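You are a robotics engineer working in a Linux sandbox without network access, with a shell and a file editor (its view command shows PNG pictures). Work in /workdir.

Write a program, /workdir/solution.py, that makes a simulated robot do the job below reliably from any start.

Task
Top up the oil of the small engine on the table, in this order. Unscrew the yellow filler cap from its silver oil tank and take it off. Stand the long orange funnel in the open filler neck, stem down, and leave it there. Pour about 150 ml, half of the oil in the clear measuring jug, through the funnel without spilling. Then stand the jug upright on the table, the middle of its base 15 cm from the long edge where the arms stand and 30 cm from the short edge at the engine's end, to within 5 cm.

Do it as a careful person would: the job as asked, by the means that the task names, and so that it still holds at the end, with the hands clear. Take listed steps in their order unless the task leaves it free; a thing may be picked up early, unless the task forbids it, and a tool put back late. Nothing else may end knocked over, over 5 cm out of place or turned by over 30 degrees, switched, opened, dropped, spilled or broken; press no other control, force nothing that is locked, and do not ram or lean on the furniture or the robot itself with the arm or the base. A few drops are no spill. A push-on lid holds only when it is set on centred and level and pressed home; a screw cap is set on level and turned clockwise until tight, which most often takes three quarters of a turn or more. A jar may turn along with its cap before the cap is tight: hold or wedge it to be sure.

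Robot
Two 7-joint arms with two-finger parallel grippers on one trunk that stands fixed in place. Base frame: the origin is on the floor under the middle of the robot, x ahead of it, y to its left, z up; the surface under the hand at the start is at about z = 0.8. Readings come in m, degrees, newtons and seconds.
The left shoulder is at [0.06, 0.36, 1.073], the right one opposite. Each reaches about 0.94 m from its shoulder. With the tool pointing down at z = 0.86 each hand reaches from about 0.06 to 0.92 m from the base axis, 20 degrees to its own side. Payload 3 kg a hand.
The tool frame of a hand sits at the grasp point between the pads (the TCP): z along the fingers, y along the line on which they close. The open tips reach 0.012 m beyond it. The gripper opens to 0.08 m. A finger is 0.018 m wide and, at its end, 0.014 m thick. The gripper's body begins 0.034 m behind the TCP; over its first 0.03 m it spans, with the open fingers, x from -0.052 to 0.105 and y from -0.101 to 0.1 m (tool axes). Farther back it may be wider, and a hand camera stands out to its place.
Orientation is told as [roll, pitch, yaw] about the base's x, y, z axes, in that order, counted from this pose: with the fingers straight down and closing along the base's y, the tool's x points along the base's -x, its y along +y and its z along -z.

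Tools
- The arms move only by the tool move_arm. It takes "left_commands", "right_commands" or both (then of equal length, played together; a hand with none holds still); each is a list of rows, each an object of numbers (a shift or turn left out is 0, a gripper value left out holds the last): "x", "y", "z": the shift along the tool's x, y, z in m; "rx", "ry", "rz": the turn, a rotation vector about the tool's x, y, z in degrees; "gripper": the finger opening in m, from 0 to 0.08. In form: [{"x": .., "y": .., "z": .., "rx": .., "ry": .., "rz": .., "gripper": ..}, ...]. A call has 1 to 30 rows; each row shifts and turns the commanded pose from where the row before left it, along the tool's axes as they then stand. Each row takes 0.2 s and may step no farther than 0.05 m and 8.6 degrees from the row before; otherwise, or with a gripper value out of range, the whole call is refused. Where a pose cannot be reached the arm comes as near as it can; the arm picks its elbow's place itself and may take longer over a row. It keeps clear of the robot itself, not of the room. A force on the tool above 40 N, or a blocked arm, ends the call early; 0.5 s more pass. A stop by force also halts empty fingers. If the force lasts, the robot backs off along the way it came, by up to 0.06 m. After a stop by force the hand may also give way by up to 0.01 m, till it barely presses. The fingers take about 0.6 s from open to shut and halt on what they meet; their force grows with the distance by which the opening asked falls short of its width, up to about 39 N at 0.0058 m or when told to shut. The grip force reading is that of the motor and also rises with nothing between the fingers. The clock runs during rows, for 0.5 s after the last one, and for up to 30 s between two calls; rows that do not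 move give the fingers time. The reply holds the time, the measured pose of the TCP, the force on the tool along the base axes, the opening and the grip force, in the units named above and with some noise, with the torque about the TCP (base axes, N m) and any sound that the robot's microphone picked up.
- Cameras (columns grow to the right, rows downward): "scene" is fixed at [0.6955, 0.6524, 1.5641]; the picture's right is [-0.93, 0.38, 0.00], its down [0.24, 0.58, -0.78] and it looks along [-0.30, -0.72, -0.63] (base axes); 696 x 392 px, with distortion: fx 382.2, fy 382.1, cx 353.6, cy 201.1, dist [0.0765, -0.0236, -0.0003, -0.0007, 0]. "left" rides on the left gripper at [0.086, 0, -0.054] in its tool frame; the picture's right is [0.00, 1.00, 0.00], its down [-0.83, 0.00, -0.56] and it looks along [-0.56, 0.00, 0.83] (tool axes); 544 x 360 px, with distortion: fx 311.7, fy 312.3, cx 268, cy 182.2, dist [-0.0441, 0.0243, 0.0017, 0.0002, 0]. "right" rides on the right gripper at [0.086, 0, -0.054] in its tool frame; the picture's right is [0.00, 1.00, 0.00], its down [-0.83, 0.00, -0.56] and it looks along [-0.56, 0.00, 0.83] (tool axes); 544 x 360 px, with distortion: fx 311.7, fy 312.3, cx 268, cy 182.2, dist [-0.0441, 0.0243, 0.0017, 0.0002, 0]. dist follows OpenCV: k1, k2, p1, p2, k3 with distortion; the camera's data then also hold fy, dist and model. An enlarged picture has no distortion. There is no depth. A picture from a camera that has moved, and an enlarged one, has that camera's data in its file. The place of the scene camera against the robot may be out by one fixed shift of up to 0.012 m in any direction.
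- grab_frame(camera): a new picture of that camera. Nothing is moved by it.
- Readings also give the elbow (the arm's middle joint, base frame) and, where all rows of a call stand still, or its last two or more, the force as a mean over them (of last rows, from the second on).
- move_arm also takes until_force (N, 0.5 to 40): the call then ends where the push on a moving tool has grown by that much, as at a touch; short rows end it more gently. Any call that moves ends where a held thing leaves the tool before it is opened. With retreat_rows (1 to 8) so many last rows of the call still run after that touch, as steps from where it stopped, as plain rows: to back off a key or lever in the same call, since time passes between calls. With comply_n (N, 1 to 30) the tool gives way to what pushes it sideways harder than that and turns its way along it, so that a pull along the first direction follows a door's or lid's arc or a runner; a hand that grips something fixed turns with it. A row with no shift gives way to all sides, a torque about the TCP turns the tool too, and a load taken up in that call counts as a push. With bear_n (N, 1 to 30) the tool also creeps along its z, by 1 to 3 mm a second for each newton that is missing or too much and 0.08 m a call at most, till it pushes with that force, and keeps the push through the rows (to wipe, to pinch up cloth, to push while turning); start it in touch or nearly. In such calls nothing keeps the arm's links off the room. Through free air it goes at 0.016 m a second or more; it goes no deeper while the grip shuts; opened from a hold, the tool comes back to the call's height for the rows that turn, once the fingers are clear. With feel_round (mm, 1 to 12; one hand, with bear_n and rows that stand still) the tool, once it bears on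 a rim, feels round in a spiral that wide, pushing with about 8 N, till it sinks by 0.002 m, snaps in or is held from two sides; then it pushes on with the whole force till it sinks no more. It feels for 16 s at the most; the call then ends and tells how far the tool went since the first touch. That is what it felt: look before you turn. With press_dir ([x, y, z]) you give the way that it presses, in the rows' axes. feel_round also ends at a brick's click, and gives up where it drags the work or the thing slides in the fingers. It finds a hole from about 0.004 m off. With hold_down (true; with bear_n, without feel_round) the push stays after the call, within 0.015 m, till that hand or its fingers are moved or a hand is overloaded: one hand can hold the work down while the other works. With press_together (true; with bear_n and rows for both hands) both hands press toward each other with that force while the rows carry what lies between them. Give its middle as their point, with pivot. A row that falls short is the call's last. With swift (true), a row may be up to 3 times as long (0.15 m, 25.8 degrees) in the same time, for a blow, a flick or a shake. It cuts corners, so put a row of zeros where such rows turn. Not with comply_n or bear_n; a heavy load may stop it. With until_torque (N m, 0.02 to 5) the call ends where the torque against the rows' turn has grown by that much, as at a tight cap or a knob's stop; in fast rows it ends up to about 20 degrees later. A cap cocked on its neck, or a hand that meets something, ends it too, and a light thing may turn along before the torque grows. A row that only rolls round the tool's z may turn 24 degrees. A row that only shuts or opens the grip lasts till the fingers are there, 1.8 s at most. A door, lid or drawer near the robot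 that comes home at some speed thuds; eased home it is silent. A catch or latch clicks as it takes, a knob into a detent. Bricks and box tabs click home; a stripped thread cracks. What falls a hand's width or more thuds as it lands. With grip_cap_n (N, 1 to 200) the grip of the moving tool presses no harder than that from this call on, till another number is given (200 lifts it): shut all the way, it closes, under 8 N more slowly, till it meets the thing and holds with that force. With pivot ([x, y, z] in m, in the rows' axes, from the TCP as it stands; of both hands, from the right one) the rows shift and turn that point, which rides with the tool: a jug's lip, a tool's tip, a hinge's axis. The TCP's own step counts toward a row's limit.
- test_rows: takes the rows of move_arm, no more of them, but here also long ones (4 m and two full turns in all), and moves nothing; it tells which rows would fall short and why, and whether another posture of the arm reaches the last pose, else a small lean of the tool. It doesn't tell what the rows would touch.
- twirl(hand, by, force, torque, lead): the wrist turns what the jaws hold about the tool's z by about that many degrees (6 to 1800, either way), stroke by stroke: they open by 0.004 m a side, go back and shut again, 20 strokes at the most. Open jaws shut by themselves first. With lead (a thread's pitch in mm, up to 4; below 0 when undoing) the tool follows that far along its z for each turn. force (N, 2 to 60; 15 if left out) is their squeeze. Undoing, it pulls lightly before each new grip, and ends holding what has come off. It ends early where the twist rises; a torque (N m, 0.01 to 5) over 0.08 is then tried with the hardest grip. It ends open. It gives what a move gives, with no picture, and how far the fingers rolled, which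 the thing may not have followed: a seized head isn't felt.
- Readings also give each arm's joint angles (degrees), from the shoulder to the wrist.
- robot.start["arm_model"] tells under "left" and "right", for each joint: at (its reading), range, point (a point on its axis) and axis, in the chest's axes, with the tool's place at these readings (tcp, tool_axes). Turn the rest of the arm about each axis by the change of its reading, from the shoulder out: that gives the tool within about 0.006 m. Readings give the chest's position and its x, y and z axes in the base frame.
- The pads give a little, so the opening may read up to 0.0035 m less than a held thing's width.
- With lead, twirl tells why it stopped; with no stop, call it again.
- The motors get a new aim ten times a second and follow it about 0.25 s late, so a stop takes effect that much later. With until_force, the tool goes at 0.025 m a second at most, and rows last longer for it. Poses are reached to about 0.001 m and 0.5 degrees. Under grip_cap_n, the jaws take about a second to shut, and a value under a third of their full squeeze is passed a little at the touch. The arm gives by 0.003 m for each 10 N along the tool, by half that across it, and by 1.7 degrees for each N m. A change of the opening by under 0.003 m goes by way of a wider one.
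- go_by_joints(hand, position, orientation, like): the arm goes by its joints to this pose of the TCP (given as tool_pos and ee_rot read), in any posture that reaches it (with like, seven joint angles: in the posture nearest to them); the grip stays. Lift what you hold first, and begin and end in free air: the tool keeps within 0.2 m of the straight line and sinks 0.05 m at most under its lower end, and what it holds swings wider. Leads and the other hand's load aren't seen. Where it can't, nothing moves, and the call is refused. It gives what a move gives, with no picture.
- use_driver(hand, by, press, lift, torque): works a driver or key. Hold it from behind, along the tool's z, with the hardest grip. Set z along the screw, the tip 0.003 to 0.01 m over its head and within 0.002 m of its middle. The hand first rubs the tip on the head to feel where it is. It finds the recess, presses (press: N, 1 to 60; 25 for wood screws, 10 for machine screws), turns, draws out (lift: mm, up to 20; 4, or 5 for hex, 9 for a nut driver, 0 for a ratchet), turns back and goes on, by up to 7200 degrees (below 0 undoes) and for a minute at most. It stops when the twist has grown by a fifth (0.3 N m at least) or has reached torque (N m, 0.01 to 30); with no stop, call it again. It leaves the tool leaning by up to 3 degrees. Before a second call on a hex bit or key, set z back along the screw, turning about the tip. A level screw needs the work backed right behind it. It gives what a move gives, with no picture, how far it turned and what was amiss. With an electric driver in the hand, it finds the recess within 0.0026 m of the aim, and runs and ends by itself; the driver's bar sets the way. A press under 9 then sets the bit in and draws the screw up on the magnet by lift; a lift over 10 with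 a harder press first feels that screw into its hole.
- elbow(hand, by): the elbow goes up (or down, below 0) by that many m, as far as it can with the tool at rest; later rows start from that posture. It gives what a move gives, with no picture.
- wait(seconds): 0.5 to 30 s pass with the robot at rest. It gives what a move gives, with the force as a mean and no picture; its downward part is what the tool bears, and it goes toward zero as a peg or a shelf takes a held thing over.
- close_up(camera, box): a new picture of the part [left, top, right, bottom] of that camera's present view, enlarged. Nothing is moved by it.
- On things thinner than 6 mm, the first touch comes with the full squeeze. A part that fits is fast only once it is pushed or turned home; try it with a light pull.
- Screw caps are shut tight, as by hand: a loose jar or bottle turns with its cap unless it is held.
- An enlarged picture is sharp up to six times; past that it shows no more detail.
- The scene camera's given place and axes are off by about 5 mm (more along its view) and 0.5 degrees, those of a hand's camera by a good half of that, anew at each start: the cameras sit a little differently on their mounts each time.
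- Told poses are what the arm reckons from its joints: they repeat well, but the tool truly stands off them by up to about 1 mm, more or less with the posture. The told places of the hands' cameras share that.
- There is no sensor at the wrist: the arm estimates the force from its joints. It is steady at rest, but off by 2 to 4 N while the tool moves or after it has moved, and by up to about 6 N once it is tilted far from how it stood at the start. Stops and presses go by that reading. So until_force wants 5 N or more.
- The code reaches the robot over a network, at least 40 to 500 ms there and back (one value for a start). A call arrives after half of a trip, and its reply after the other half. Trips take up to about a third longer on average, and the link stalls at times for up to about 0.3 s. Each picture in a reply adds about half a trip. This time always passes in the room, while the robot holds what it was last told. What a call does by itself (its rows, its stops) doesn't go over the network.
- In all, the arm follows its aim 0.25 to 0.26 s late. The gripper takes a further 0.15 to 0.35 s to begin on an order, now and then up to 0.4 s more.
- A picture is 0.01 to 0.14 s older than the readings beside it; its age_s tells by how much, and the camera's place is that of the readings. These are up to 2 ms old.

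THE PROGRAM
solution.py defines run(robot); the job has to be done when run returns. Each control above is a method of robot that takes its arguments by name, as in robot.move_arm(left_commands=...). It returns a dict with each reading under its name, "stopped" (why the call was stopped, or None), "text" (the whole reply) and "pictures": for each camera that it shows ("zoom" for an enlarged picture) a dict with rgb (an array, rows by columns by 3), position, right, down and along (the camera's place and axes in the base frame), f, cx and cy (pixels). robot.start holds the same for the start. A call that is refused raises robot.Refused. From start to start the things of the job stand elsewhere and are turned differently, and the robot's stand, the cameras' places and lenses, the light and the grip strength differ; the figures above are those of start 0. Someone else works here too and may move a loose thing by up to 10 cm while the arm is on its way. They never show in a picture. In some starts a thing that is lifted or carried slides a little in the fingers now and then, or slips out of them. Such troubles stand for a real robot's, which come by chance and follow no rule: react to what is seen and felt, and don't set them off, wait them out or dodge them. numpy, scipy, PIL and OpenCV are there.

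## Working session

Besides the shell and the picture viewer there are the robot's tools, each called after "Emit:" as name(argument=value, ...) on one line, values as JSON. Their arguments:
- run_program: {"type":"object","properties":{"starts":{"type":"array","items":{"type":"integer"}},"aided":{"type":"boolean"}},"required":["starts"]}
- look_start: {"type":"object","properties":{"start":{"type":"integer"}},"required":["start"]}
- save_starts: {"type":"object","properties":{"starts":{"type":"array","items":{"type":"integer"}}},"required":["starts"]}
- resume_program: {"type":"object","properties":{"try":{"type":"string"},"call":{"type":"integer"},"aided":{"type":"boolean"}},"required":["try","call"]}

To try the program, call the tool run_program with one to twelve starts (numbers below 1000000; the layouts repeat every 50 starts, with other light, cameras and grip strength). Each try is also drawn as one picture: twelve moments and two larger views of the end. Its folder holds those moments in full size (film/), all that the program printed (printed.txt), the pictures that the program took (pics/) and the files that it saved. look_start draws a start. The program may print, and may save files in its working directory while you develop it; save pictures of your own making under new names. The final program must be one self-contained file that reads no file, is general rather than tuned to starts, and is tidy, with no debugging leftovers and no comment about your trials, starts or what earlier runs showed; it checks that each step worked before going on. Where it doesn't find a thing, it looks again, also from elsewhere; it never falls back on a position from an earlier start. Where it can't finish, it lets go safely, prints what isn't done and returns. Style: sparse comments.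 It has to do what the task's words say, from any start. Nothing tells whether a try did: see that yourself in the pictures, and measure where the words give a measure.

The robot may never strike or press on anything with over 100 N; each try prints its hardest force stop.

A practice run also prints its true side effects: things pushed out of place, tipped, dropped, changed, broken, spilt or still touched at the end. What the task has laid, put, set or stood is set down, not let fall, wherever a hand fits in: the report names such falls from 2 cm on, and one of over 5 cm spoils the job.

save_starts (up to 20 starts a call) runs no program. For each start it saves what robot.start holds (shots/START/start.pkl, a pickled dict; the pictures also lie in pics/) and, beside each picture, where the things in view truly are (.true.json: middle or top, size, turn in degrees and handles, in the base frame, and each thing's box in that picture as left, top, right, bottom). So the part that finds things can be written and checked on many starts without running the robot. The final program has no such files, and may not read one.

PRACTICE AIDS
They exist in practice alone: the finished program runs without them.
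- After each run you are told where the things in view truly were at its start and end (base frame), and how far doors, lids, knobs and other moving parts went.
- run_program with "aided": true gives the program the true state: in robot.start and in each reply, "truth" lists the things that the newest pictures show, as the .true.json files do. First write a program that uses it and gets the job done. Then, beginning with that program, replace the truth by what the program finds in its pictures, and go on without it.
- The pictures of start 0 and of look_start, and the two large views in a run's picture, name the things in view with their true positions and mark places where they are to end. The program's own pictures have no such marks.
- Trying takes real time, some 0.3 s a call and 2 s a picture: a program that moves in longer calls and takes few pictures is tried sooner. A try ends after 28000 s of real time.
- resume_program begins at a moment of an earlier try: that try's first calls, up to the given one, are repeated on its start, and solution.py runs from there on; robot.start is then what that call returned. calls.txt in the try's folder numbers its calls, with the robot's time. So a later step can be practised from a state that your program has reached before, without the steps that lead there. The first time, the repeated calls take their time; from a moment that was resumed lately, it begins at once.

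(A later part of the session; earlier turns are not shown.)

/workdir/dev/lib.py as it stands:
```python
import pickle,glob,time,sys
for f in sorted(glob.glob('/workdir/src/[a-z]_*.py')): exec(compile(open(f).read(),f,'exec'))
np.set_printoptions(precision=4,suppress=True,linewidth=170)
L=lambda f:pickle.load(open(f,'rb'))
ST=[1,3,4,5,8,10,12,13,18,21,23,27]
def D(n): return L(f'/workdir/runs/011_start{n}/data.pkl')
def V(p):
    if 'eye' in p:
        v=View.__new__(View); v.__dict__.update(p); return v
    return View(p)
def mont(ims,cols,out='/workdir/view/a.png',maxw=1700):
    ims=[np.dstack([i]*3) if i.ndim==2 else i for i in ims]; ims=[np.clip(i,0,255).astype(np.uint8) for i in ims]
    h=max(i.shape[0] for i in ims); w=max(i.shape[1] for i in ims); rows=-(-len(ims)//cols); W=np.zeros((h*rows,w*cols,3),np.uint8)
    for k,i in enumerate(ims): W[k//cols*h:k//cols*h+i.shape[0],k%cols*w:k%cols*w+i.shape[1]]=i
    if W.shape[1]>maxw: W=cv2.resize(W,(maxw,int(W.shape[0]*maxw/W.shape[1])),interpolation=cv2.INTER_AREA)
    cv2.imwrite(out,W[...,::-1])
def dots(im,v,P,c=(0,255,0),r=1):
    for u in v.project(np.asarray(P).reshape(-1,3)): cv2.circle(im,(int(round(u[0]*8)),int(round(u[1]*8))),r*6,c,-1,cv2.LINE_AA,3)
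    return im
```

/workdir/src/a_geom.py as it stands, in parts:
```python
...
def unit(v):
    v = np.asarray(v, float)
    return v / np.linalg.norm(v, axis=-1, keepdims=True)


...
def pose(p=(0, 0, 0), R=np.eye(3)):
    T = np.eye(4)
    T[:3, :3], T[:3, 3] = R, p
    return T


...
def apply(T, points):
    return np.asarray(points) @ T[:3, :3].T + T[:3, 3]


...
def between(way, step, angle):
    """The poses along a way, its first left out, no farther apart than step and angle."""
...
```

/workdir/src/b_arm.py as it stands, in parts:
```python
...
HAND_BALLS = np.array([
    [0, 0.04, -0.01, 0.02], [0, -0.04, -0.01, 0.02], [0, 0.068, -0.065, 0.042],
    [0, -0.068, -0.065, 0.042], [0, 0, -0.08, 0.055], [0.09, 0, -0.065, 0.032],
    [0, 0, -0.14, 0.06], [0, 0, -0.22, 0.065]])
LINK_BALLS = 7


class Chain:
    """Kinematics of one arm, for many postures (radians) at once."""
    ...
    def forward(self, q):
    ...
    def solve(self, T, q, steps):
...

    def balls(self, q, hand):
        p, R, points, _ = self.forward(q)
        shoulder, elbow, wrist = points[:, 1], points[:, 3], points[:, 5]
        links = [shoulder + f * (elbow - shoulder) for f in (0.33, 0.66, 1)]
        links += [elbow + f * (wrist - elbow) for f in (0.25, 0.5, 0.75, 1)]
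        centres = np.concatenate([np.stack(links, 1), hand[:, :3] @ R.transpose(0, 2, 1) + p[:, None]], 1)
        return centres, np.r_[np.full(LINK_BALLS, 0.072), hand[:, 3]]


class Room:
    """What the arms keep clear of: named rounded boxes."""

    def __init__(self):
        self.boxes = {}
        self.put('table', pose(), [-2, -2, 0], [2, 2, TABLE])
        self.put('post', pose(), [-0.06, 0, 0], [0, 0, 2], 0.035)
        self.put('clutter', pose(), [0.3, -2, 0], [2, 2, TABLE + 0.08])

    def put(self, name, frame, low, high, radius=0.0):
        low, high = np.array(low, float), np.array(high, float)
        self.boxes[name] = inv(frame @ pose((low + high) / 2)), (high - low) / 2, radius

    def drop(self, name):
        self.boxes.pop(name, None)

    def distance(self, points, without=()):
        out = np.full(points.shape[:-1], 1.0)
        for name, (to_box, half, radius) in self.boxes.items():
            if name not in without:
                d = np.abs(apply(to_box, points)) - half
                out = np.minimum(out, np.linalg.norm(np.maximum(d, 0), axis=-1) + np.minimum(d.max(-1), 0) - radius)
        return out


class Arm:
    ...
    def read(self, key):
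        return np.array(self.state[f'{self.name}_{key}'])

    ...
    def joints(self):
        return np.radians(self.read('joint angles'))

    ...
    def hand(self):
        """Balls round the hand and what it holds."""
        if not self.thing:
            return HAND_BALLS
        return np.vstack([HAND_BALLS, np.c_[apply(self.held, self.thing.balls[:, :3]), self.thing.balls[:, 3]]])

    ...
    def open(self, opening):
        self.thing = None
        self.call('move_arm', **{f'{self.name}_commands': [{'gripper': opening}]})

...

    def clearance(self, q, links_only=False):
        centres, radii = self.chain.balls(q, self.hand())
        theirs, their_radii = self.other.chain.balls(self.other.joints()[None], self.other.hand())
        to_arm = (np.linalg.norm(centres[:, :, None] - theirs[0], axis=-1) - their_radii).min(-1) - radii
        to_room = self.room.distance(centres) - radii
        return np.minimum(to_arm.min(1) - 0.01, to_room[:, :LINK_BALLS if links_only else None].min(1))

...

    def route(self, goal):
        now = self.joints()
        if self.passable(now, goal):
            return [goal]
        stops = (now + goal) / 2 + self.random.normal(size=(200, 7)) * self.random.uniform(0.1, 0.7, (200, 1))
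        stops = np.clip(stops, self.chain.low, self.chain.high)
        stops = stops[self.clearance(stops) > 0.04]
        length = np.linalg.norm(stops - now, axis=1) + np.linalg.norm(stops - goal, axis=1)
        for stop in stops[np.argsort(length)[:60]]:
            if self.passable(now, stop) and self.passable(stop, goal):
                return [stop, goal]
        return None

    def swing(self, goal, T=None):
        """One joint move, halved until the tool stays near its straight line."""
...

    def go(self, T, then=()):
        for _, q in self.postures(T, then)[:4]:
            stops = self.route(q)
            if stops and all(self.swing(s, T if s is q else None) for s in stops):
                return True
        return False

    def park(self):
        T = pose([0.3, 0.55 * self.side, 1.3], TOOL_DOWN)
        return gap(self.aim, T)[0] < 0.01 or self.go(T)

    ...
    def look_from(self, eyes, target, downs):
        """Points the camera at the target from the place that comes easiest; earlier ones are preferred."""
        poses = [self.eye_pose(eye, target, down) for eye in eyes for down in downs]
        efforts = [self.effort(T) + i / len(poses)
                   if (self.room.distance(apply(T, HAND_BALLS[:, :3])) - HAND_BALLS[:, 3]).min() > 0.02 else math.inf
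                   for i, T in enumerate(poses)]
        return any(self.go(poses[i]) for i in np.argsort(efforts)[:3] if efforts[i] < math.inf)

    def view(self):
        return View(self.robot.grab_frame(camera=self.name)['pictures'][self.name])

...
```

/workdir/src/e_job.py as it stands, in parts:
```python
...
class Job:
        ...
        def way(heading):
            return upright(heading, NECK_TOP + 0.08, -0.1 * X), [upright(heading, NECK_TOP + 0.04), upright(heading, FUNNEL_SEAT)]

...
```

Emit:
run_program(starts=[1,3,12], aided=true)

```text
start 1: the program ran to its end; ended at 267 s after 153 calls; force stops 1, the hardest at 48 N; side effects: none; picture: runs/012_start1/film.png
truly, at the start (base frame, m): engine oil sump middle [0.66, -0.32, 0.94], turned -90.0 degrees; long funnel middle [0.584, 0.093, 0.824], turned 118.0 degrees; oil filler neck top [0.7, -0.32, 0.947], turned -90.0 degrees; measuring jug middle [0.382, -0.237, 0.872], turned -100.0 degrees; table front strip top [0.305, 0.2, 0.8], turned -90.0 degrees; oil filler cap middle [0.7, -0.32, 1.021], turned -90.0 degrees; throttle lever middle [0.798, -0.397, 1.127], turned to -0.0 degrees (shut 0.0, open 40.0); air filter latch middle [0.787, -0.528, 1.131], turned to 0.0 degrees (shut 0.0, open 90.0); sooty spark plug middle [0.799, -0.32, 1.15], turned -90.0 degrees; air filter lid middle [0.831, -0.488, 1.118], turned to -0.0 degrees (shut 0.0, open 105.0); choke lever middle [0.798, -0.416, 1.047], turned to -0.0 degrees (shut 0.0, open 40.0); oil drain valve middle [0.608, -0.366, 0.894], turned to 0.0 degrees (shut 0.0, open 90.0); release button middle [0.652, -0.555, 0.928], slid to -0.0 (shut 0.0, open 0.004)
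truly, at the end (base frame, m): engine oil sump middle [0.66, -0.32, 0.94], turned -90.0 degrees; long funnel middle [0.697, -0.316, 1.075], turned 123.0 degrees; oil filler neck top [0.7, -0.32, 0.947], turned -90.0 degrees; measuring jug middle [0.352, -0.3, 0.872], turned -30.0 degrees; table front strip top [0.305, 0.2, 0.8], turned -90.0 degrees
truly, parts that move: throttle lever turns from 0 (shut) to 40 (open) degrees: -0 at the start, -0 to -0 on the way, -0 at the end; air filter latch turns from 0 (shut) to 90 (open) degrees: 0 at the start, 0 to 0 on the way, 0 at the end; air filter lid turns from 0 (shut) to 105 (open) degrees: -0 at the start, -0 to -0 on the way, -0 at the end; choke lever turns from 0 (shut) to 40 (open) degrees: -0 at the start, -0 to -0 on the way, -0 at the end; oil drain valve turns from 0 (shut) to 90 (open) degrees: 0 at the start, 0 to 0 on the way, 0 at the end; release button slides from 0 (shut) to 4 (open) mm: -0 at the start, -0 to -0 on the way, -0 at the end; flywheel turns from 0 (shut) to 360 (open) degrees: 0 at the start, 0 to 0 on the way, 0 at the end; battery master switch turns from 0 (shut) to 90 (open) degrees: 0 at the start, 0 to 0 on the way, 0 at the end
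0-18 t=26 survey (array([ 0.7034, -0.3216,  1.012 ]), array([ 0.3377, -0.2942,  0.8   ]), (array([ 0.3884, -0.2242,  0.8   ]), -100), (array([0.4728, 0.0311, 0.8054]), 27))
20-59 t=92 unscrew (True, array([ 0.703 , -0.3209,  1.012 ]))
  stop 62 97.1 set_down move_arm stopped in row 18 (right hand): the force on the tool passed its limit at 48 N (the readings are from after the stop); the commanded pose is now the measured on
  short 62 set_down right [0.061 5.178] [  6.2   8.5  14.3 139.7 -15.3  22.8  31.2]
61-70 t=108 set_down ('right', (array([ 0.5434, -0.1816,  0.8   ]), 0), array([ 0.5235, -0.1974,  0.9116]))
75-81 t=125 take (True, 'right', 'funnel', (array([0.4817, 0.0324, 0.8056]), 28), 0.03)
86-91 t=142 see_funnel [2.3, -1.4, -0.9, 0.6]
83-96 t=151 insert (True, np.float64(1.0901))
96-99 t=154 see_funnel [-1.0, 1.0, -0.9, 0.2]
104-111 t=182 take (True, 'left', 'jug', (array([ 0.3762, -0.2327,  0.8   ]), -101), 0.003)
113-118 t=194 set_down ('left', (array([ 0.3785, -0.2351,  0.8   ]), -45), array([ 0.4412, -0.2473,  1.0489]))
103-118 t=194 move_aside True
122-128 t=213 take (True, 'right', 'jug', (array([ 0.3801, -0.2403,  0.8   ]), -45), 0.003)
gauge 0.8906000000000006
145-150 t=262 set_down ('right', (array([ 0.3377, -0.2942,  0.8   ]), -30), array([ 0.4016, -0.2901,  1.0498]))
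jug [ 0.342  -0.2935  0.8   ] [ 0.3377 -0.2942  0.8   ]
end 153 267.3

start 3: the program ran to its end; ended at 419 s after 142 calls; force stops 1, the hardest at 40 N; side effects: none; picture: runs/012_start3/film.png
truly, at the start (base frame, m): engine oil sump middle [0.76, -0.17, 0.94], turned -90.0 degrees; long funnel middle [0.684, 0.242, 0.824], turned 118.0 degrees; oil filler neck top [0.8, -0.17, 0.947], turned -90.0 degrees; measuring jug middle [0.485, -0.012, 0.872], turned 145.0 degrees; table front strip top [0.405, 0.35, 0.8], turned -90.0 degrees; air filter latch middle [0.887, -0.378, 1.131], turned to 0.0 degrees (shut 0.0, open 90.0); throttle lever middle [0.898, -0.247, 1.127], turned to -0.0 degrees (shut 0.0, open 40.0); sooty spark plug middle [0.899, -0.17, 1.15], turned -90.0 degrees; oil filler cap middle [0.8, -0.17, 1.021], turned -90.0 degrees; air filter lid middle [0.931, -0.338, 1.118], turned to -0.0 degrees (shut 0.0, open 105.0); choke lever middle [0.898, -0.266, 1.047], turned to -0.0 degrees (shut 0.0, open 40.0); release button middle [0.752, -0.405, 0.928], slid to -0.0 (shut 0.0, open 0.004); oil drain valve middle [0.708, -0.216, 0.894], turned to 0.0 degrees (shut 0.0, open 90.0)
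truly, at the end (base frame, m): engine oil sump middle [0.76, -0.17, 0.94], turned -90.0 degrees; long funnel middle [0.802, -0.161, 1.074], turned 81.0 degrees; oil filler neck top [0.8, -0.17, 0.947], turned -90.0 degrees; measuring jug middle [0.485, -0.012, 0.872], turned 145.0 degrees; table front strip top [0.405, 0.35, 0.8], turned -90.0 degrees
truly, parts that move: air filter latch turns from 0 (shut) to 90 (open) degrees: 0 at the start, 0 to 0 on the way, 0 at the end; throttle lever turns from 0 (shut) to 40 (open) degrees: -0 at the start, -0 to -0 on the way, -0 at the end; air filter lid turns from 0 (shut) to 105 (open) degrees: -0 at the start, -0 to -0 on the way, -0 at the end; choke lever turns from 0 (shut) to 40 (open) degrees: -0 at the start, -0 to -0 on the way, -0 at the end; release button slides from 0 (shut) to 4 (open) mm: -0 at the start, -0 to -0 on the way, -0 at the end; oil drain valve turns from 0 (shut) to 90 (open) degrees: 0 at the start, 0 to 0 on the way, 0 at the end; flywheel turns from 0 (shut) to 360 (open) degrees: 0 at the start, 0 to 0 on the way, 0 at the end; battery master switch turns from 0 (shut) to 90 (open) degrees: 0 at the start, 0 to 0 on the way, 0 at the end
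0-17 t=25 survey (array([ 0.8005, -0.1721,  1.012 ]), array([ 0.4327, -0.1498,  0.8   ]), (array([ 0.498 , -0.0235,  0.8   ]), 145), (array([0.5824, 0.1779, 0.8055]), 28))
19-64 t=97 unscrew (True, array([ 0.8012, -0.1703,  1.012 ]))
66-71 t=109 set_down ('right', (array([ 0.6655, -0.0321,  0.8   ]), 40), array([ 0.6459, -0.0492,  0.9117]))
78-84 t=132 take (True, 'left', 'funnel', (array([0.581 , 0.1793, 0.8056]), 28), 0.0297)
86-91 t=143 set_down ('left', (array([0.5146, 0.1101, 0.8055]), 28), array([0.6343, 0.1097, 0.9765]))
78-91 t=143 move_aside True
94-100 t=159 take (True, 'right', 'funnel', (array([0.5131, 0.1078, 0.8054]), 27), 0.0291)
105-109 t=174 see_funnel [-1.0, -0.4, 7.3, 1.0]
102-114 t=184 insert (True, np.float64(1.0758))
114-117 t=187 see_funnel [-4.0, 1.5, -0.4, 3.8]
120-121 t=197 move_aside False
123-124 t=228 move_aside False
126-127 t=259 move_aside False
129-130 t=289 move_aside False
132-133 t=320 move_aside False
135-136 t=355 move_aside False
138-139 t=388 move_aside False
141-142 t=419 move_aside False
Not done (the jug cannot be picked up): pouring the oil, standing the jug on its place.
end 142 419.4

start 12: the program ran to its end; ended at 270 s after 164 calls; force stops 1, the hardest at 40 N; side effects: none; picture: runs/012_start12/film.png
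truly, at the start (base frame, m): engine oil sump middle [0.66, -0.07, 0.94], turned -90.0 degrees; long funnel middle [0.584, 0.343, 0.824], turned 118.0 degrees; oil filler neck top [0.7, -0.07, 0.947], turned -90.0 degrees; measuring jug middle [0.333, 0.055, 0.872], turned -15.0 degrees; table front strip top [0.305, 0.45, 0.8], turned -90.0 degrees; air filter latch middle [0.787, -0.278, 1.131], turned to 0.0 degrees (shut 0.0, open 90.0); throttle lever middle [0.798, -0.147, 1.127], turned to -0.0 degrees (shut 0.0, open 40.0); oil filler cap middle [0.7, -0.07, 1.021], turned -90.0 degrees; sooty spark plug middle [0.799, -0.07, 1.15], turned -90.0 degrees; air filter lid middle [0.831, -0.238, 1.118], turned to -0.0 degrees (shut 0.0, open 105.0); choke lever middle [0.798, -0.166, 1.047], turned to -0.0 degrees (shut 0.0, open 40.0); release button middle [0.653, -0.305, 0.928], slid to -0.0 (shut 0.0, open 0.004); oil drain valve middle [0.608, -0.116, 0.894], turned to 0.0 degrees (shut 0.0, open 90.0); used oil filter middle [0.705, -0.175, 0.896], turned -90.0 degrees; battery master switch middle [0.649, -0.251, 0.865], turned to 0.0 degrees (shut 0.0, open 90.0); crank button middle [0.653, -0.31, 0.864], slid to -0.0 (shut 0.0, open 0.004)
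truly, at the end (base frame, m): engine oil sump middle [0.66, -0.07, 0.94], turned -90.0 degrees; long funnel middle [0.708, -0.068, 1.074], turned 33.0 degrees; oil filler neck top [0.7, -0.07, 0.947], turned -90.0 degrees; measuring jug middle [0.353, -0.037, 0.872], turned 30.0 degrees; table front strip top [0.305, 0.45, 0.8], turned -90.0 degrees
truly, parts that move: air filter latch turns from 0 (shut) to 90 (open) degrees: 0 at the start, 0 to 0 on the way, 0 at the end; throttle lever turns from 0 (shut) to 40 (open) degrees: -0 at the start, -0 to -0 on the way, -0 at the end; air filter lid turns from 0 (shut) to 105 (open) degrees: -0 at the start, -0 to -0 on the way, -0 at the end; choke lever turns from 0 (shut) to 40 (open) degrees: -0 at the start, -0 to -0 on the way, -0 at the end; release button slides from 0 (shut) to 4 (open) mm: -0 at the start, -0 to -0 on the way, -0 at the end; oil drain valve turns from 0 (shut) to 90 (open) degrees: 0 at the start, 0 to 0 on the way, 0 at the end; battery master switch turns from 0 (shut) to 90 (open) degrees: 0 at the start, 0 to 0 on the way, 0 at the end; crank button slides from 0 (shut) to 4 (open) mm: -0 at the start, -0 to -0 on the way, -0 at the end
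0-17 t=25 survey (array([ 0.7026, -0.0703,  1.012 ]), array([ 0.3392, -0.0458,  0.8   ]), (array([0.3224, 0.0544, 0.8   ]), -15), (array([0.4795, 0.2823, 0.8054]), 28))
19-58 t=89 unscrew (True, array([ 0.7016, -0.0713,  1.012 ]))
  stop 63 96.6 set_down move_arm stopped in row 9 (right hand): the arm was blocked (forearm on something outside); the commanded pose is now the measured one
  stop 68 103.9 set_down move_arm stopped in row 11 (right hand): the arm was blocked (forearm on something outside); the commanded pose is now the measured one
  stop 73 111.0 set_down move_arm stopped in row 10 (right hand): the arm was blocked (forearm on something outside); the commanded pose is now the measured one
  stop 78 118.0 set_down move_arm stopped in row 10 (right hand): the arm was blocked (forearm on something outside); the commanded pose is now the measured one
60-80 t=121 set_down ('right', (array([0.5426, 0.0697, 0.8   ]), 0), array([0.5044, 0.0551, 0.9197]))
86-92 t=143 take (True, 'left', 'funnel', (array([0.4797, 0.2822, 0.8056]), 28), 0.0296)
94-99 t=154 set_down ('left', (array([0.4271, 0.2021, 0.8055]), 28), array([0.5471, 0.2024, 0.9756]))
86-99 t=154 move_aside True
102-108 t=169 take (True, 'right', 'funnel', (array([0.4254, 0.2034, 0.8053]), 28), 0.0294)
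113-117 t=185 see_funnel [-0.4, -0.1, 2.2, 0.5]
110-122 t=194 insert (True, np.float64(1.084))
122-125 t=197 see_funnel [-2.2, -1.5, -1.4, 1.8]
  stop 127 202.6 look_at go_by_joints stopped (right hand): the force on the tool passed its limit at 40 N (the readings are from after the stop); the commanded pose is now the measured one
129-130 t=208 take (False, 'right', 'jug', (array([0.3221, 0.0585, 0.8   ]), -14), 0.0294)
132-133 t=210 take (False, 'right', 'jug', (array([0.3223, 0.0586, 0.8   ]), -14), 0.0294)
135-141 t=222 take (True, 'right', 'jug', (array([0.3211, 0.0581, 0.8   ]), -14), 0.0029)
gauge 0.8908000000000006
156-161 t=263 set_down ('right', (array([ 0.3392, -0.0458,  0.8   ]), 30), array([0.3676, 0.0123, 1.0501]))
jug [ 0.3434 -0.0447  0.8   ] [ 0.3392 -0.0458  0.8   ]
end 164 269.5
```

View /workdir/runs/012_start12/film.png

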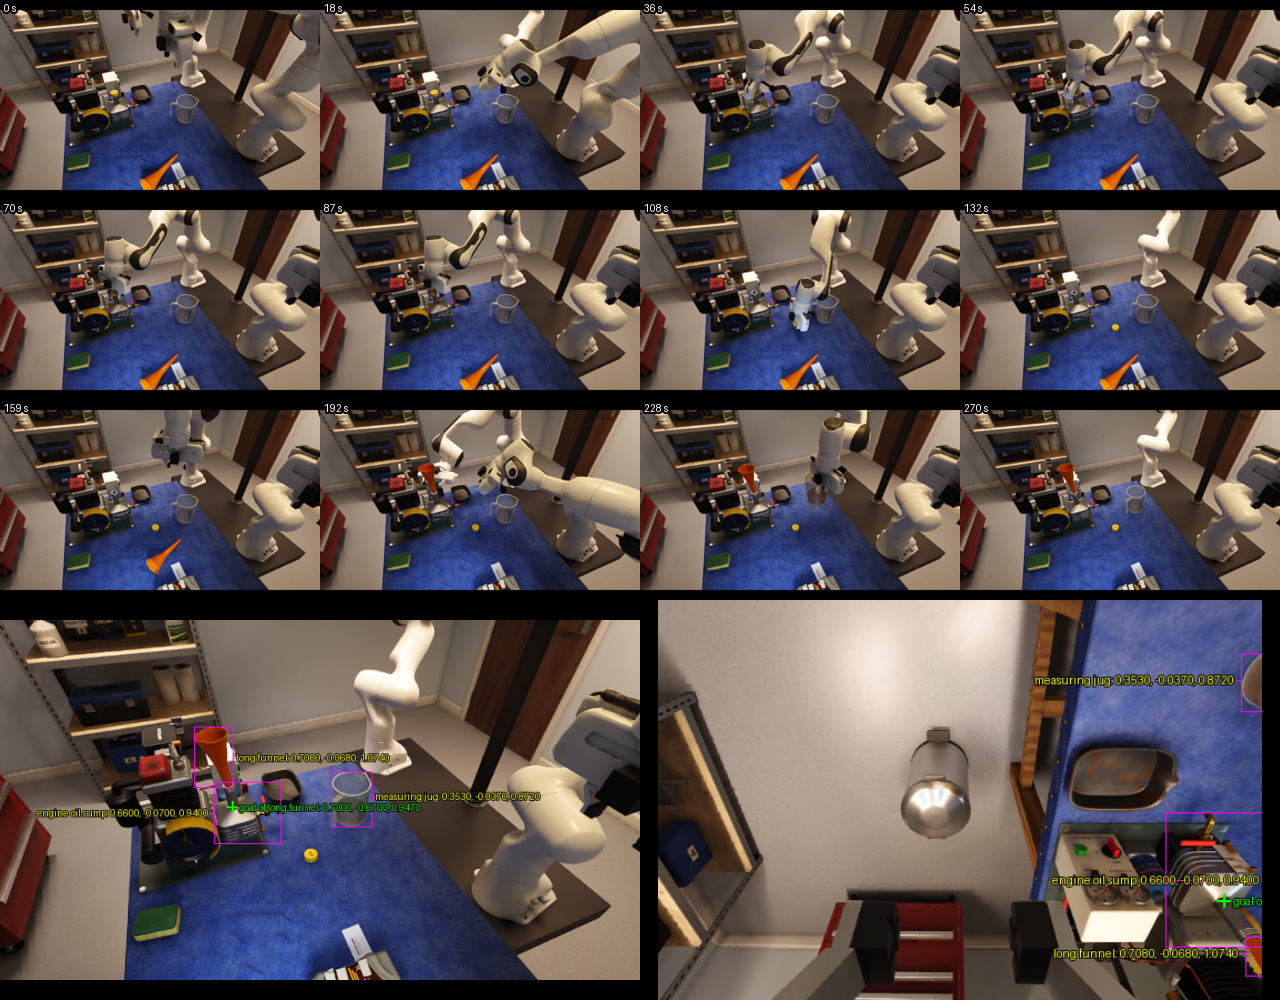

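```bash
cd /workdir && cat > dev/log.py <<'E'
exec(open('/workdir/dev/lib.py').read())
def LG(run): return {e['n']:e for e in L(glob.glob(f'/workdir/runs/{run}/log.pkl')[0])}
def show(run,a,b,h='right'):
    g=LG(run)
    for n in range(a,b+1):
        e=g.get(n)
        if e: s=e['st']; print(n,e['name'],e['tag'],round(s['time'],1),s[h+'_tool_pos'],s[h+'_ee_rot'],s[h+'_joint angles'],'el',s[h+'_elbow'],'F',s[h+'_force'],s[h+'_opening'],(s['stopped'] or '')[:40])
E
python3 -c "
exec(open('/workdir/dev/log.py').read())
show('012_start12',59,66); print(); show('012_start12',122,134); print(); show('012_start1',60,66)
g=LG('012_start12'); print(g[127]['args']); print(g[127]['text']); print(g[126]['args'],g[126]['st']['left_tool_pos'])
"
```

```text
59 move_arm take_cap_off 90.0 [0.621, -0.072, 1.1136] [-0.1, -15.1, 30.1] [43.2, 5.2, -16.7, 110.4, 2.9, 49.7, -4.9] el [0.1541, -0.3039, 1.3809] F [0.5, -5.3, -0.7] 0.0385 
60 grab_frame take_cap_off 90.0 [0.621, -0.072, 1.1136] [-0.1, -15.1, 30.1] [43.2, 5.2, -16.7, 110.4, 2.9, 49.7, -4.9] el [0.1541, -0.3039, 1.3809] F [0.5, -5.3, -0.7] 0.0385 
61 move_arm set_down 94.3 [0.5424, 0.0688, 0.8421] [0.1, -15.2, 0.2] [54.3, 32.2, -12.1, 114.1, -10.4, 23.6, 53.5] el [0.2121, -0.178, 1.2971] F [0.3, -3.0, 1.3] 0.0385 
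62 grab_frame set_down 94.3 [0.5424, 0.0688, 0.8421] [0.1, -15.2, 0.2] [54.3, 32.2, -12.1, 114.1, -10.4, 23.6, 53.5] el [0.2121, -0.178, 1.2971] F [0.3, -3.0, 1.3] 0.0385 
63 move_arm set_down 96.6 [0.5479, 0.0721, 0.8311] [0.9, -15.8, -0.3] [54.0, 34.2, -12.1, 113.1, -10.1, 21.7, 53.9] el [0.218, -0.1721, 1.289] F [0.8, -2.0, -0.5] 0.0385 stopped in row 9 (right hand): the arm w
64 move_arm set_down 98.1 [0.5472, 0.0717, 0.9307] [0.8, -15.7, -0.3] [54.4, 22.8, -12.1, 113.7, -10.5, 32.4, 52.1] el [0.189, -0.21, 1.3331] F [-0.1, -2.5, 0.3] 0.0385 
65 grab_frame set_down 98.1 [0.5472, 0.0717, 0.9307] [0.8, -15.7, -0.3] [54.4, 22.8, -12.1, 113.7, -10.5, 32.4, 52.1] el [0.189, -0.21, 1.3331] F [-0.1, -2.5, 0.3] 0.0385 
66 move_arm set_down 101.0 [0.5413, 0.0695, 0.8412] [0.0, -15.0, 39.9] [39.7, 31.1, 1.8, 117.0, -4.3, 17.0, 5.2] el [0.2379, -0.2089, 1.301] F [-0.7, -2.8, 0.7] 0.0385 

122 move_arm insert 193.8 [0.6485, -0.147, 1.084] [-120.1, -89.6, 174.8] [32.1, 5.8, -23.0, 131.6, 126.9, 63.0, -145.7] el [0.1681, -0.3299, 1.3798] F [-1.0, -2.3, -0.1] 0.0699 
123 close_up see_funnel 193.8 [0.6485, -0.147, 1.084] [-120.1, -89.6, 174.8] [32.1, 5.8, -23.0, 131.6, 126.9, 63.0, -145.7] el [0.1681, -0.3299, 1.3798] F [-1.0, -2.3, -0.1] 0.0699 
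124 go_by_joints see_funnel 197.2 [0.6485, -0.1466, 1.084] [-120.1, -89.6, 174.9] [32.1, 5.9, -23.0, 131.6, 126.8, 63.0, -145.7] el [0.1681, -0.3299, 1.3798] F [-2.0, -2.0, 0.5] 0.0699 
125 close_up see_funnel 197.2 [0.6485, -0.1466, 1.084] [-120.1, -89.6, 174.9] [32.1, 5.9, -23.0, 131.6, 126.8, 63.0, -145.7] el [0.1681, -0.3299, 1.3798] F [-2.0, -2.0, 0.5] 0.0699 
126 go_by_joints stand_funnel 200.7 [0.6485, -0.1465, 1.0839] [-118.9, -89.6, 173.7] [32.1, 5.9, -23.0, 131.6, 126.8, 63.0, -145.7] el [0.1681, -0.3299, 1.3798] F [-1.0, -1.1, 0.0] 0.0699 
127 go_by_joints look_at 202.6 [0.5924, -0.0279, 1.1352] [72.3, -77.4, 10.9] [34.5, 5.6, -17.8, 123.2, 103.2, 70.7, -117.7] el [0.1641, -0.319, 1.3802] F [-2.7, -1.5, 1.8] 0.0699 stopped (right hand): the force on the t
128 go_by_joints look_at 206.1 [0.3608, 0.0513, 1.2112] [0.3, 29.6, 54.1] [52.8, 12.5, 1.1, 79.3, 0.0, 117.8, -0.1] el [0.1489, -0.241, 1.364] F [-0.5, -2.5, 1.1] 0.0699 
129 grab_frame look_at 206.1 [0.3608, 0.0513, 1.2112] [0.3, 29.6, 54.1] [52.8, 12.5, 1.1, 79.3, 0.0, 117.8, -0.1] el [0.1489, -0.241, 1.364] F [-0.5, -2.5, 1.1] 0.0699 
130 move_arm take 207.9 [0.3607, 0.0513, 1.2111] [-0.1, 29.5, 53.9] [52.9, 12.4, 1.1, 79.4, -0.3, 117.7, 0.1] el [0.148, -0.2409, 1.3641] F [-0.2, -3.4, 0.8] 0.0351 
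131 go_by_joints look_at 208.8 [0.3604, 0.0566, 1.2113] [-0.1, 29.4, 54.4] [53.1, 13.3, 1.4, 78.1, -0.4, 118.0, 0.0] el [0.1501, -0.2369, 1.3619] F [-0.6, -2.7, 0.5] 0.0351 
132 grab_frame look_at 208.8 [0.3604, 0.0566, 1.2113] [-0.1, 29.4, 54.4] [53.1, 13.3, 1.4, 78.1, -0.4, 118.0, 0.0] el [0.1501, -0.2369, 1.3619] F [-0.6, -2.7, 0.5] 0.0351 
133 move_arm take 210.0 [0.3605, 0.0566, 1.2111] [-0.1, 29.4, 54.4] [53.1, 13.3, 1.4, 78.2, -0.4, 118.0, 0.0] el [0.1501, -0.2369, 1.3619] F [-1.2, -2.6, 0.8] 0.0351 
134 go_by_joints look_at 210.8 [0.3605, 0.0566, 1.2111] [-0.1, 29.4, 54.4] [53.1, 13.3, 1.4, 78.2, -0.4, 118.0, 0.0] el [0.1501, -0.2369, 1.3619] F [-1.2, -2.7, 0.7] 0.0351 

60 move_arm take_cap_off 92.9 [0.6224, -0.3215, 1.1131] [0.1, -15.1, 29.9] [8.8, -5.7, -6.4, 122.8, 8.3, 49.7, -32.2] el [0.111, -0.3608, 1.396] F [-0.1, 0.1, -1.2] 0.0385 
61 grab_frame take_cap_off 92.9 [0.6224, -0.3215, 1.1131] [0.1, -15.1, 29.9] [8.8, -5.7, -6.4, 122.8, 8.3, 49.7, -32.2] el [0.111, -0.3608, 1.396] F [-0.1, 0.1, -1.2] 0.0385 
62 move_arm set_down 97.1 [0.5466, -0.1726, 0.9018] [-0.6, -10.6, 2.8] [6.2, 8.5, 14.3, 139.7, -15.3, 22.8, 31.2] el [0.1831, -0.3261, 1.374] F [1.6, -0.3, -1.1] 0.0385 stopped in row 18 (right hand): the forc
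63 grab_frame set_down 97.1 [0.5466, -0.1726, 0.9018] [-0.6, -10.6, 2.8] [6.2, 8.5, 14.3, 139.7, -15.3, 22.8, 31.2] el [0.1831, -0.3261, 1.374] F [1.6, -0.3, -1.1] 0.0385 
64 move_arm set_down 98.8 [0.5466, -0.1721, 1.0037] [-0.5, -10.7, 2.3] [5.9, -3.8, 15.9, 136.6, -5.0, 37.2, 23.3] el [0.1149, -0.3321, 1.3941] F [-1.5, -0.5, -2.6] 0.0385 
65 grab_frame set_down 98.8 [0.5466, -0.1721, 1.0037] [-0.5, -10.7, 2.3] [5.9, -3.8, 15.9, 136.6, -5.0, 37.2, 23.3] el [0.1149, -0.3321, 1.3941] F [-1.5, -0.5, -2.6] 0.0385 
66 move_arm set_down 102.3 [0.5434, -0.1808, 0.8433] [0.0, -15.2, 39.1] [9.3, 16.6, 11.7, 142.9, 14.1, 6.6, -32.8] el [0.2231, -0.3158, 1.3531] F [-1.3, 0.5, -1.8] 0.0385 
{'hand': 'right', 'position': [0.3603631402509727, 0.05175651830190905, 1.2110499308012384], 'orientation': [0.03372107135198896, 29.704110422724472, 54.039507724581874], 'like': [72.68609900436903, 13.461475596393143, -22.17147106679813, 79.04754479605492, 3.3271458710349484, 118.11524741276929, -3.511917565195032]}
time: 202.6
left_tool_pos: [0.2996, 0.5511, 1.3]
left_ee_rot: [0.1, -0.2, 0.0]
left_force: [-0.4, 0.2, 0.7]
left_torque: [-0.19, -0.13, 0.04]
left_opening: 0.0476
left_grip_force: 0.1
left_joint angles: [25.4, -56.2, -30.7, 120.2, -26.9, 109.5, -2.6]
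left_elbow: [-0.1229, 0.4939, 1.3079]
right_tool_pos: [0.5924, -0.0279, 1.1352]
right_ee_rot: [72.3, -77.4, 10.9]
right_force: [-2.7, -1.5, 1.8]
right_torque: [0.0, 0.1, -0.48]
right_opening: 0.0699
right_grip_force: 0.0
right_joint angles: [34.5, 5.6, -17.8, 123.2, 103.2, 70.7, -117.7]
right_elbow: [0.1641, -0.319, 1.3802]
chest position: [-0.0, 0.0004, 1.073]
chest axes: [[1.0, 0.0001, 0.0001], [-0.0001, 1.0, -0.0003], [-0.0001, 0.0003, 1.0]]
hardest press of base, trunk or arm so far: 50 N
stops so far: 5, the hardest at 40 N
stopped (right hand): the force on the tool passed its limit at 40 N (the readings are from after the stop); the commanded pose is now the measured one
{'hand': 'left', 'position': [0.3, 0.55, 1.3], 'orientation': [0.0, 0.0, 0.0], 'like': [28.415068877216605, -57.48231829028264, -31.492099227824585, 119.8088828282307, -28.13667418693748, 110.8928830625793, -0.5937678895317459]} [0.3001, 0.5506, 1.3]
```

```bash
cd /workdir && python3 -c "
exec(open('/workdir/dev/log.py').read())
import re
for run in ('012_start1','012_start3','012_start12'):
    g=LG(run); last=None
    for n,e in g.items():
        k=[l for l in (e['text'] or '').split('\n') if 'so far' in l]
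        if k and k!=last: print(run,n,e['name'],e['tag'],k,(e['st']['stopped'] or '')[:150]); last=k
s=L('shots/12/start.pkl'); ch=Chain(s['arm_model']['right'],pose(s['chest position']))
print(s['arm_model']['right']['range'])
a=np.radians([32.1,5.9,-23,131.6,126.8,63,-145.7]); b=np.radians([52.8,12.5,1.1,79.3,0,117.8,-0.1])
p,R,P,_=ch.forward(np.linspace(a,b,11))
for i in range(11): print(i,p[i],R[i][:,2].round(2),'cam',p[i]+R[i]@[0.09,0,-0.054],'wrist',P[i,5])
for q in ([6.2,8.5,14.3,139.7,-15.3,22.8,31.2],[54.0,34.2,-12.1,113.1,-10.1,21.7,53.9],[9.3,16.6,11.7,142.9,14.1,6.6,-32.8],[39.7,31.1,1.8,117.0,-4.3,17.0,5.2],[57.1,-3.9,-19.2,120.3,6.8,28.2,-12.4]):
    p,R,P,_=ch.forward(np.radians([q])); c=p[0]+R[0]@[0.09,0,-0.065]; e,w=P[0,3],P[0,5]; d=unit(w-e); print(q,np.linalg.norm(np.cross(c-e,d)),(w-c)@d)
"
```

```text
012_start1 62 move_arm set_down ['stops so far: 1, the hardest at 48 N'] stopped in row 18 (right hand): the force on the tool passed its limit at 48 N (the readings are from after the stop); the commanded pose is now the m
012_start3 69 move_arm set_down ['stops so far: 1, the hardest at 40 N'] stopped in row 12 (right hand): the force on the tool passed its limit at 40 N (the readings are from after the stop); the commanded pose is now the m
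012_start12 63 move_arm set_down ['hardest press of base, trunk or arm so far: 45 N', 'stops so far: 1'] stopped in row 9 (right hand): the arm was blocked (forearm on something outside); the commanded pose is now the measured one
012_start12 68 move_arm set_down ['hardest press of base, trunk or arm so far: 45 N', 'stops so far: 2'] stopped in row 11 (right hand): the arm was blocked (forearm on something outside); the commanded pose is now the measured one
012_start12 73 move_arm set_down ['hardest press of base, trunk or arm so far: 50 N', 'stops so far: 3'] stopped in row 10 (right hand): the arm was blocked (forearm on something outside); the commanded pose is now the measured one
012_start12 78 move_arm set_down ['hardest press of base, trunk or arm so far: 50 N', 'stops so far: 4'] stopped in row 10 (right hand): the arm was blocked (forearm on something outside); the commanded pose is now the measured one
012_start12 127 go_by_joints look_at ['hardest press of base, trunk or arm so far: 50 N', 'stops so far: 5, the hardest at 40 N'] stopped (right hand): the force on the tool passed its limit at 40 N (the readings are from after the stop); the commanded pose is now the measured on
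[[-164.0, 164.0], [-99.0, 99.0], [-164.0, 164.0], [6.0, 174.0], [-164.0, 164.0], [-33.0, 179.0], [-209.0, 119.0]]
0 [ 0.6484 -0.1467  1.083 ] [0.58 0.82 0.  ] cam [ 0.6179 -0.191   0.9928] wrist [ 0.488  -0.2872  1.1549]
1 [ 0.6225 -0.0702  1.1152] [ 0.31  0.95 -0.  ] cam [ 0.5978 -0.1191  1.0257] wrist [ 0.5007 -0.248   1.1796]
2 [ 0.5814 -0.0055  1.1385] [ 0.02  1.   -0.06] cam [ 0.5611 -0.0639  1.0537] wrist [ 0.5078 -0.2073  1.2053]
3 [0.5316 0.0435 1.1529] [-0.25  0.96 -0.16] cam [ 0.5176 -0.0287  1.0781] wrist [ 0.5091 -0.1658  1.2321]
4 [0.4802 0.0755 1.1599] [-0.47  0.83 -0.29] cam [ 0.4758 -0.0116  1.1016] wrist [ 0.5048 -0.1245  1.2597]
5 [0.4337 0.0915 1.1618] [-0.63  0.65 -0.43] cam [ 0.4411 -0.0074  1.1273] wrist [ 0.4948 -0.0844  1.2879]
6 [0.3967 0.0943 1.1619] [-0.7   0.43 -0.58] cam [ 0.4145 -0.0091  1.1576] wrist [ 0.4797 -0.0462  1.3167]
7 [0.3719 0.0879 1.1639] [-0.68  0.19 -0.7 ] cam [ 0.3937 -0.0106  1.1927] wrist [ 0.4597 -0.0109  1.3459]
8 [0.3593 0.0765 1.1711] [-0.6  -0.03 -0.8 ] cam [ 0.3746 -0.0084  1.2308] wrist [0.4354 0.0209 1.3753]
9 [0.3568 0.0636 1.1861] [-0.46 -0.23 -0.86] cam [ 0.354  -0.0014  1.2685] wrist [0.4075 0.0486 1.4047]
10 [0.361  0.0513 1.2106] [-0.29 -0.4  -0.87] cam [0.331  0.0093 1.302 ] wrist [0.3768 0.0716 1.4341]
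[6.2, 8.5, 14.3, 139.7, -15.3, 22.8, 31.2] 0.08904757003772412 -0.12048230085318576
[54.0, 34.2, -12.1, 113.1, -10.1, 21.7, 53.9] 0.09209764641040377 -0.13483765217005841
[9.3, 16.6, 11.7, 142.9, 14.1, 6.6, -32.8] 0.06495332668327397 -0.13593060469582377
[39.7, 31.1, 1.8, 117.0, -4.3, 17.0, 5.2] 0.07115582775637852 -0.12312482513187156
[57.1, -3.9, -19.2, 120.3, 6.8, 28.2, -12.4] 0.09427555852251253 -0.10790885266819084
```

```bash
cd /workdir && ls runs/012_start12/film; grep -n "" runs/012_start12/calls.txt | sed -n '126,131p' | cut -c1-300; python3 -c "
exec(open('/workdir/dev/log.py').read())
import os
fs=sorted(glob.glob('runs/012_start12/film/*'))
mont([cv2.imread(fs[i])[...,::-1] for i in (6,9)],2)
"
```

```text
00_0s.png
01_18s.png
02_36s.png
03_54s.png
04_70s.png
05_87s.png
06_108s.png
07_132s.png
08_159s.png
09_192s.png
10_228s.png
11_270s.png
126:126 200.7 s go_by_joints
127:127 202.6 s go_by_joints
128:128 206.1 s go_by_joints
129:129 206.2 s grab_frame
130:130 207.9 s move_arm
131:131 208.8 s go_by_joints
```

View /workdir/view/a.png

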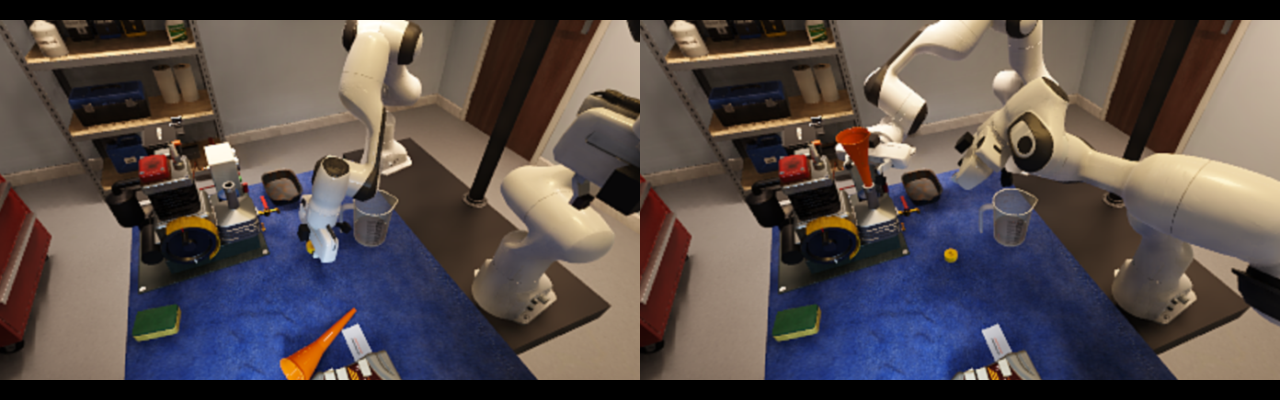

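```bash
cd /workdir && python3 - <<'E'
s=open('src/b_arm.py').read()
s=s.replace("LINK_BALLS = 7\n","LINK_RADII = np.array([0.072, 0.072, 0.066, 0.066, 0.072, 0.066, 0.05, 0.06, 0.06])\nLINKS = len(LINK_RADII)\nON_TABLE = ('table', 'clutter')\nAT_ENGINE = ('engine', 'tank', 'neck')\n")
a=s.index("    def balls(self, q, hand):"); b=s.index("class Room:")
s=s[:a]+'''    def balls(self, q, hand):
        p, R, points, directions = self.forward(q)
        shoulder, elbow, wrist = points[:, 1], points[:, 3], points[:, 5]
        hinge, bulge = directions[:, 3], BULGE * directions[:, 5]
        links = [shoulder + f * (elbow - shoulder) + out * hinge for f, out in ((0.33, 0), (0.66, 0), (1, 0.04), (1, -0.04))]
        links += [elbow + f * (wrist - elbow) + out * bulge
                  for f, out in ((0.25, 0), (0.5, 0.03), (0.75, 0.07), (1, 0), (1, 0.078))]
        centres = np.concatenate([np.stack(links, 1), hand[:, :3] @ R.transpose(0, 2, 1) + p[:, None]], 1)
        return centres, np.r_[LINK_RADII, hand[:, 3]]


'''+s[b:]
a=s.index("    def clearance(self"); b=s.index("    def route(self")
s=s[:a]+'''    def clearance(self, q, hand, near=()):
        """Room left round each ball in the postures q; the hand may come near the named things."""
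        centres, radii = self.chain.balls(q, hand)
        theirs, their_radii = self.other.chain.balls(self.other.joints()[None], self.other.hand())
        to_arm = (np.linalg.norm(centres[:, :, None] - theirs[0], axis=-1) - their_radii).min(-1) - 0.01
        to_room = np.hstack([self.room.distance(centres[:, :LINKS]), self.room.distance(centres[:, LINKS:], near)])
        return np.minimum(to_arm, to_room) - radii

    def strain(self, q, way, near):
        """How hard it is to go on straight along the way from each of the postures q."""
        chain = self.chain
        elbow = chain.forward(q)[2][:, 3]
        room, margin = self.clearance(q, HAND_BALLS, near).min(1), np.minimum(q - chain.low, chain.high - q)
        through = np.ones(len(q), bool)
        for T in between(way, 0.04, 10):
            after, good = chain.solve(T, q, 4)
            through &= good & (np.abs(after - q).max(1) < 0.6)
            if not through.any():
                break
            q = after
            room = np.minimum(room, self.clearance(q, HAND_BALLS, near).min(1))
            margin = np.minimum(margin, np.minimum(q - chain.low, chain.high - q))
        cost = (12 * np.maximum(0, 0.3 - margin).sum(1) + 60 * np.maximum(0, 0.05 - room)
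                + 15 * np.maximum(0, self.shoulder[2] + 0.17 - elbow[:, 2]))
        return np.where(through & (room > 0.008), cost, math.inf)

    def strain_on(self, way, near):
        return self.strain(self.joints()[None], [self.aim, *way], near)[0]

    def postures(self, way, near=()):
        """Postures at the way's first pose that get through the rest of it: (cost, joints), best first."""
        chain, now = self.chain, self.joints()
        if max(np.linalg.norm(apply(T, [0, 0, -0.207]) - self.shoulder) for T in way) > 0.81:
            return []
        seeds = now + self.random.normal(size=(48, 7)) * np.linspace(0, 1.2, 48)[:, None]
        seeds[1::2, 6] = self.random.uniform(chain.low[6], chain.high[6], 24)
        q, good = chain.solve(way[0], seeds, 30)
        if not good.any():
            return []
        q = q[good]
        cost = self.strain(q, way, near) + 0.15 * np.abs(q - now).sum(1)
        return [(cost[i], q[i]) for i in np.argsort(cost) if cost[i] < math.inf]

    def effort(self, way, near=()):
        found = self.postures(way, near)
        return found[0][0] if found else math.inf

    def passable(self, a, b):
        room = self.clearance(np.linspace(a, b, 3 + int(np.abs(b - a).max() / 0.06)), self.hand())
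        return (room > np.minimum(0.035, np.minimum(room[0], room[-1])) - 0.004).all()

'''+s[b:]
s=s.replace("stops = stops[self.clearance(stops) > 0.04]","stops = stops[self.clearance(stops, self.hand()).min(1) > 0.045]")
s=s.replace('''    def go(self, T, then=()):
        for _, q in self.postures(T, then)[:4]:
            stops = self.route(q)
            if stops and all(self.swing(s, T if s is q else None) for s in stops):''','''    def go(self, way, near=()):
        """Goes to the way's first pose, in a posture that suits the rest of it."""
        for _, q in self.postures(way, near)[:5]:
            stops = self.route(q)
            if stops and all(self.swing(s, way[0] if s is q else None) for s in stops):''')
s=s.replace("< 0.01 or self.go(T)","< 0.01 or self.go([T])")
a=s.index("        efforts = [self.effort(T) + i"); b=s.index("    def view(self)")
s=s[:a]+'''        efforts = [self.effort([T]) + i / len(poses) for i, T in enumerate(poses)]
        return any(self.go([poses[i]]) for i in np.argsort(efforts)[:3] if efforts[i] < math.inf)

'''+s[b:]
open('src/b_arm.py','w').write(s)
E
python3 -c "
import pickle
for n in (0,12):
  s=pickle.load(open(f'/workdir/shots/{n}/start.pkl','rb'))
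  for h in ('left','right'): print(s['arm_model'][h]['axis'][5], s['arm_model'][h]['at'])
"
```

```text
[0.505, 0.8631, 0.0002] [24.25, -7.61, 5.93, 83.31, 0.8, 104.24, 30.37]
[-0.1343, 0.9909, 0.0002] [3.92, -23.82, 4.14, 113.32, 1.68, 90.31, 7.73]
[0.3556, 0.9346, 0.0003] [11.43, -16.36, 9.61, 102.46, 2.68, 93.66, 20.75]
[-0.248, 0.9688, -0.0002] [6.6, -14.8, 8.02, 104.75, 2.03, 89.93, 14.39]
```

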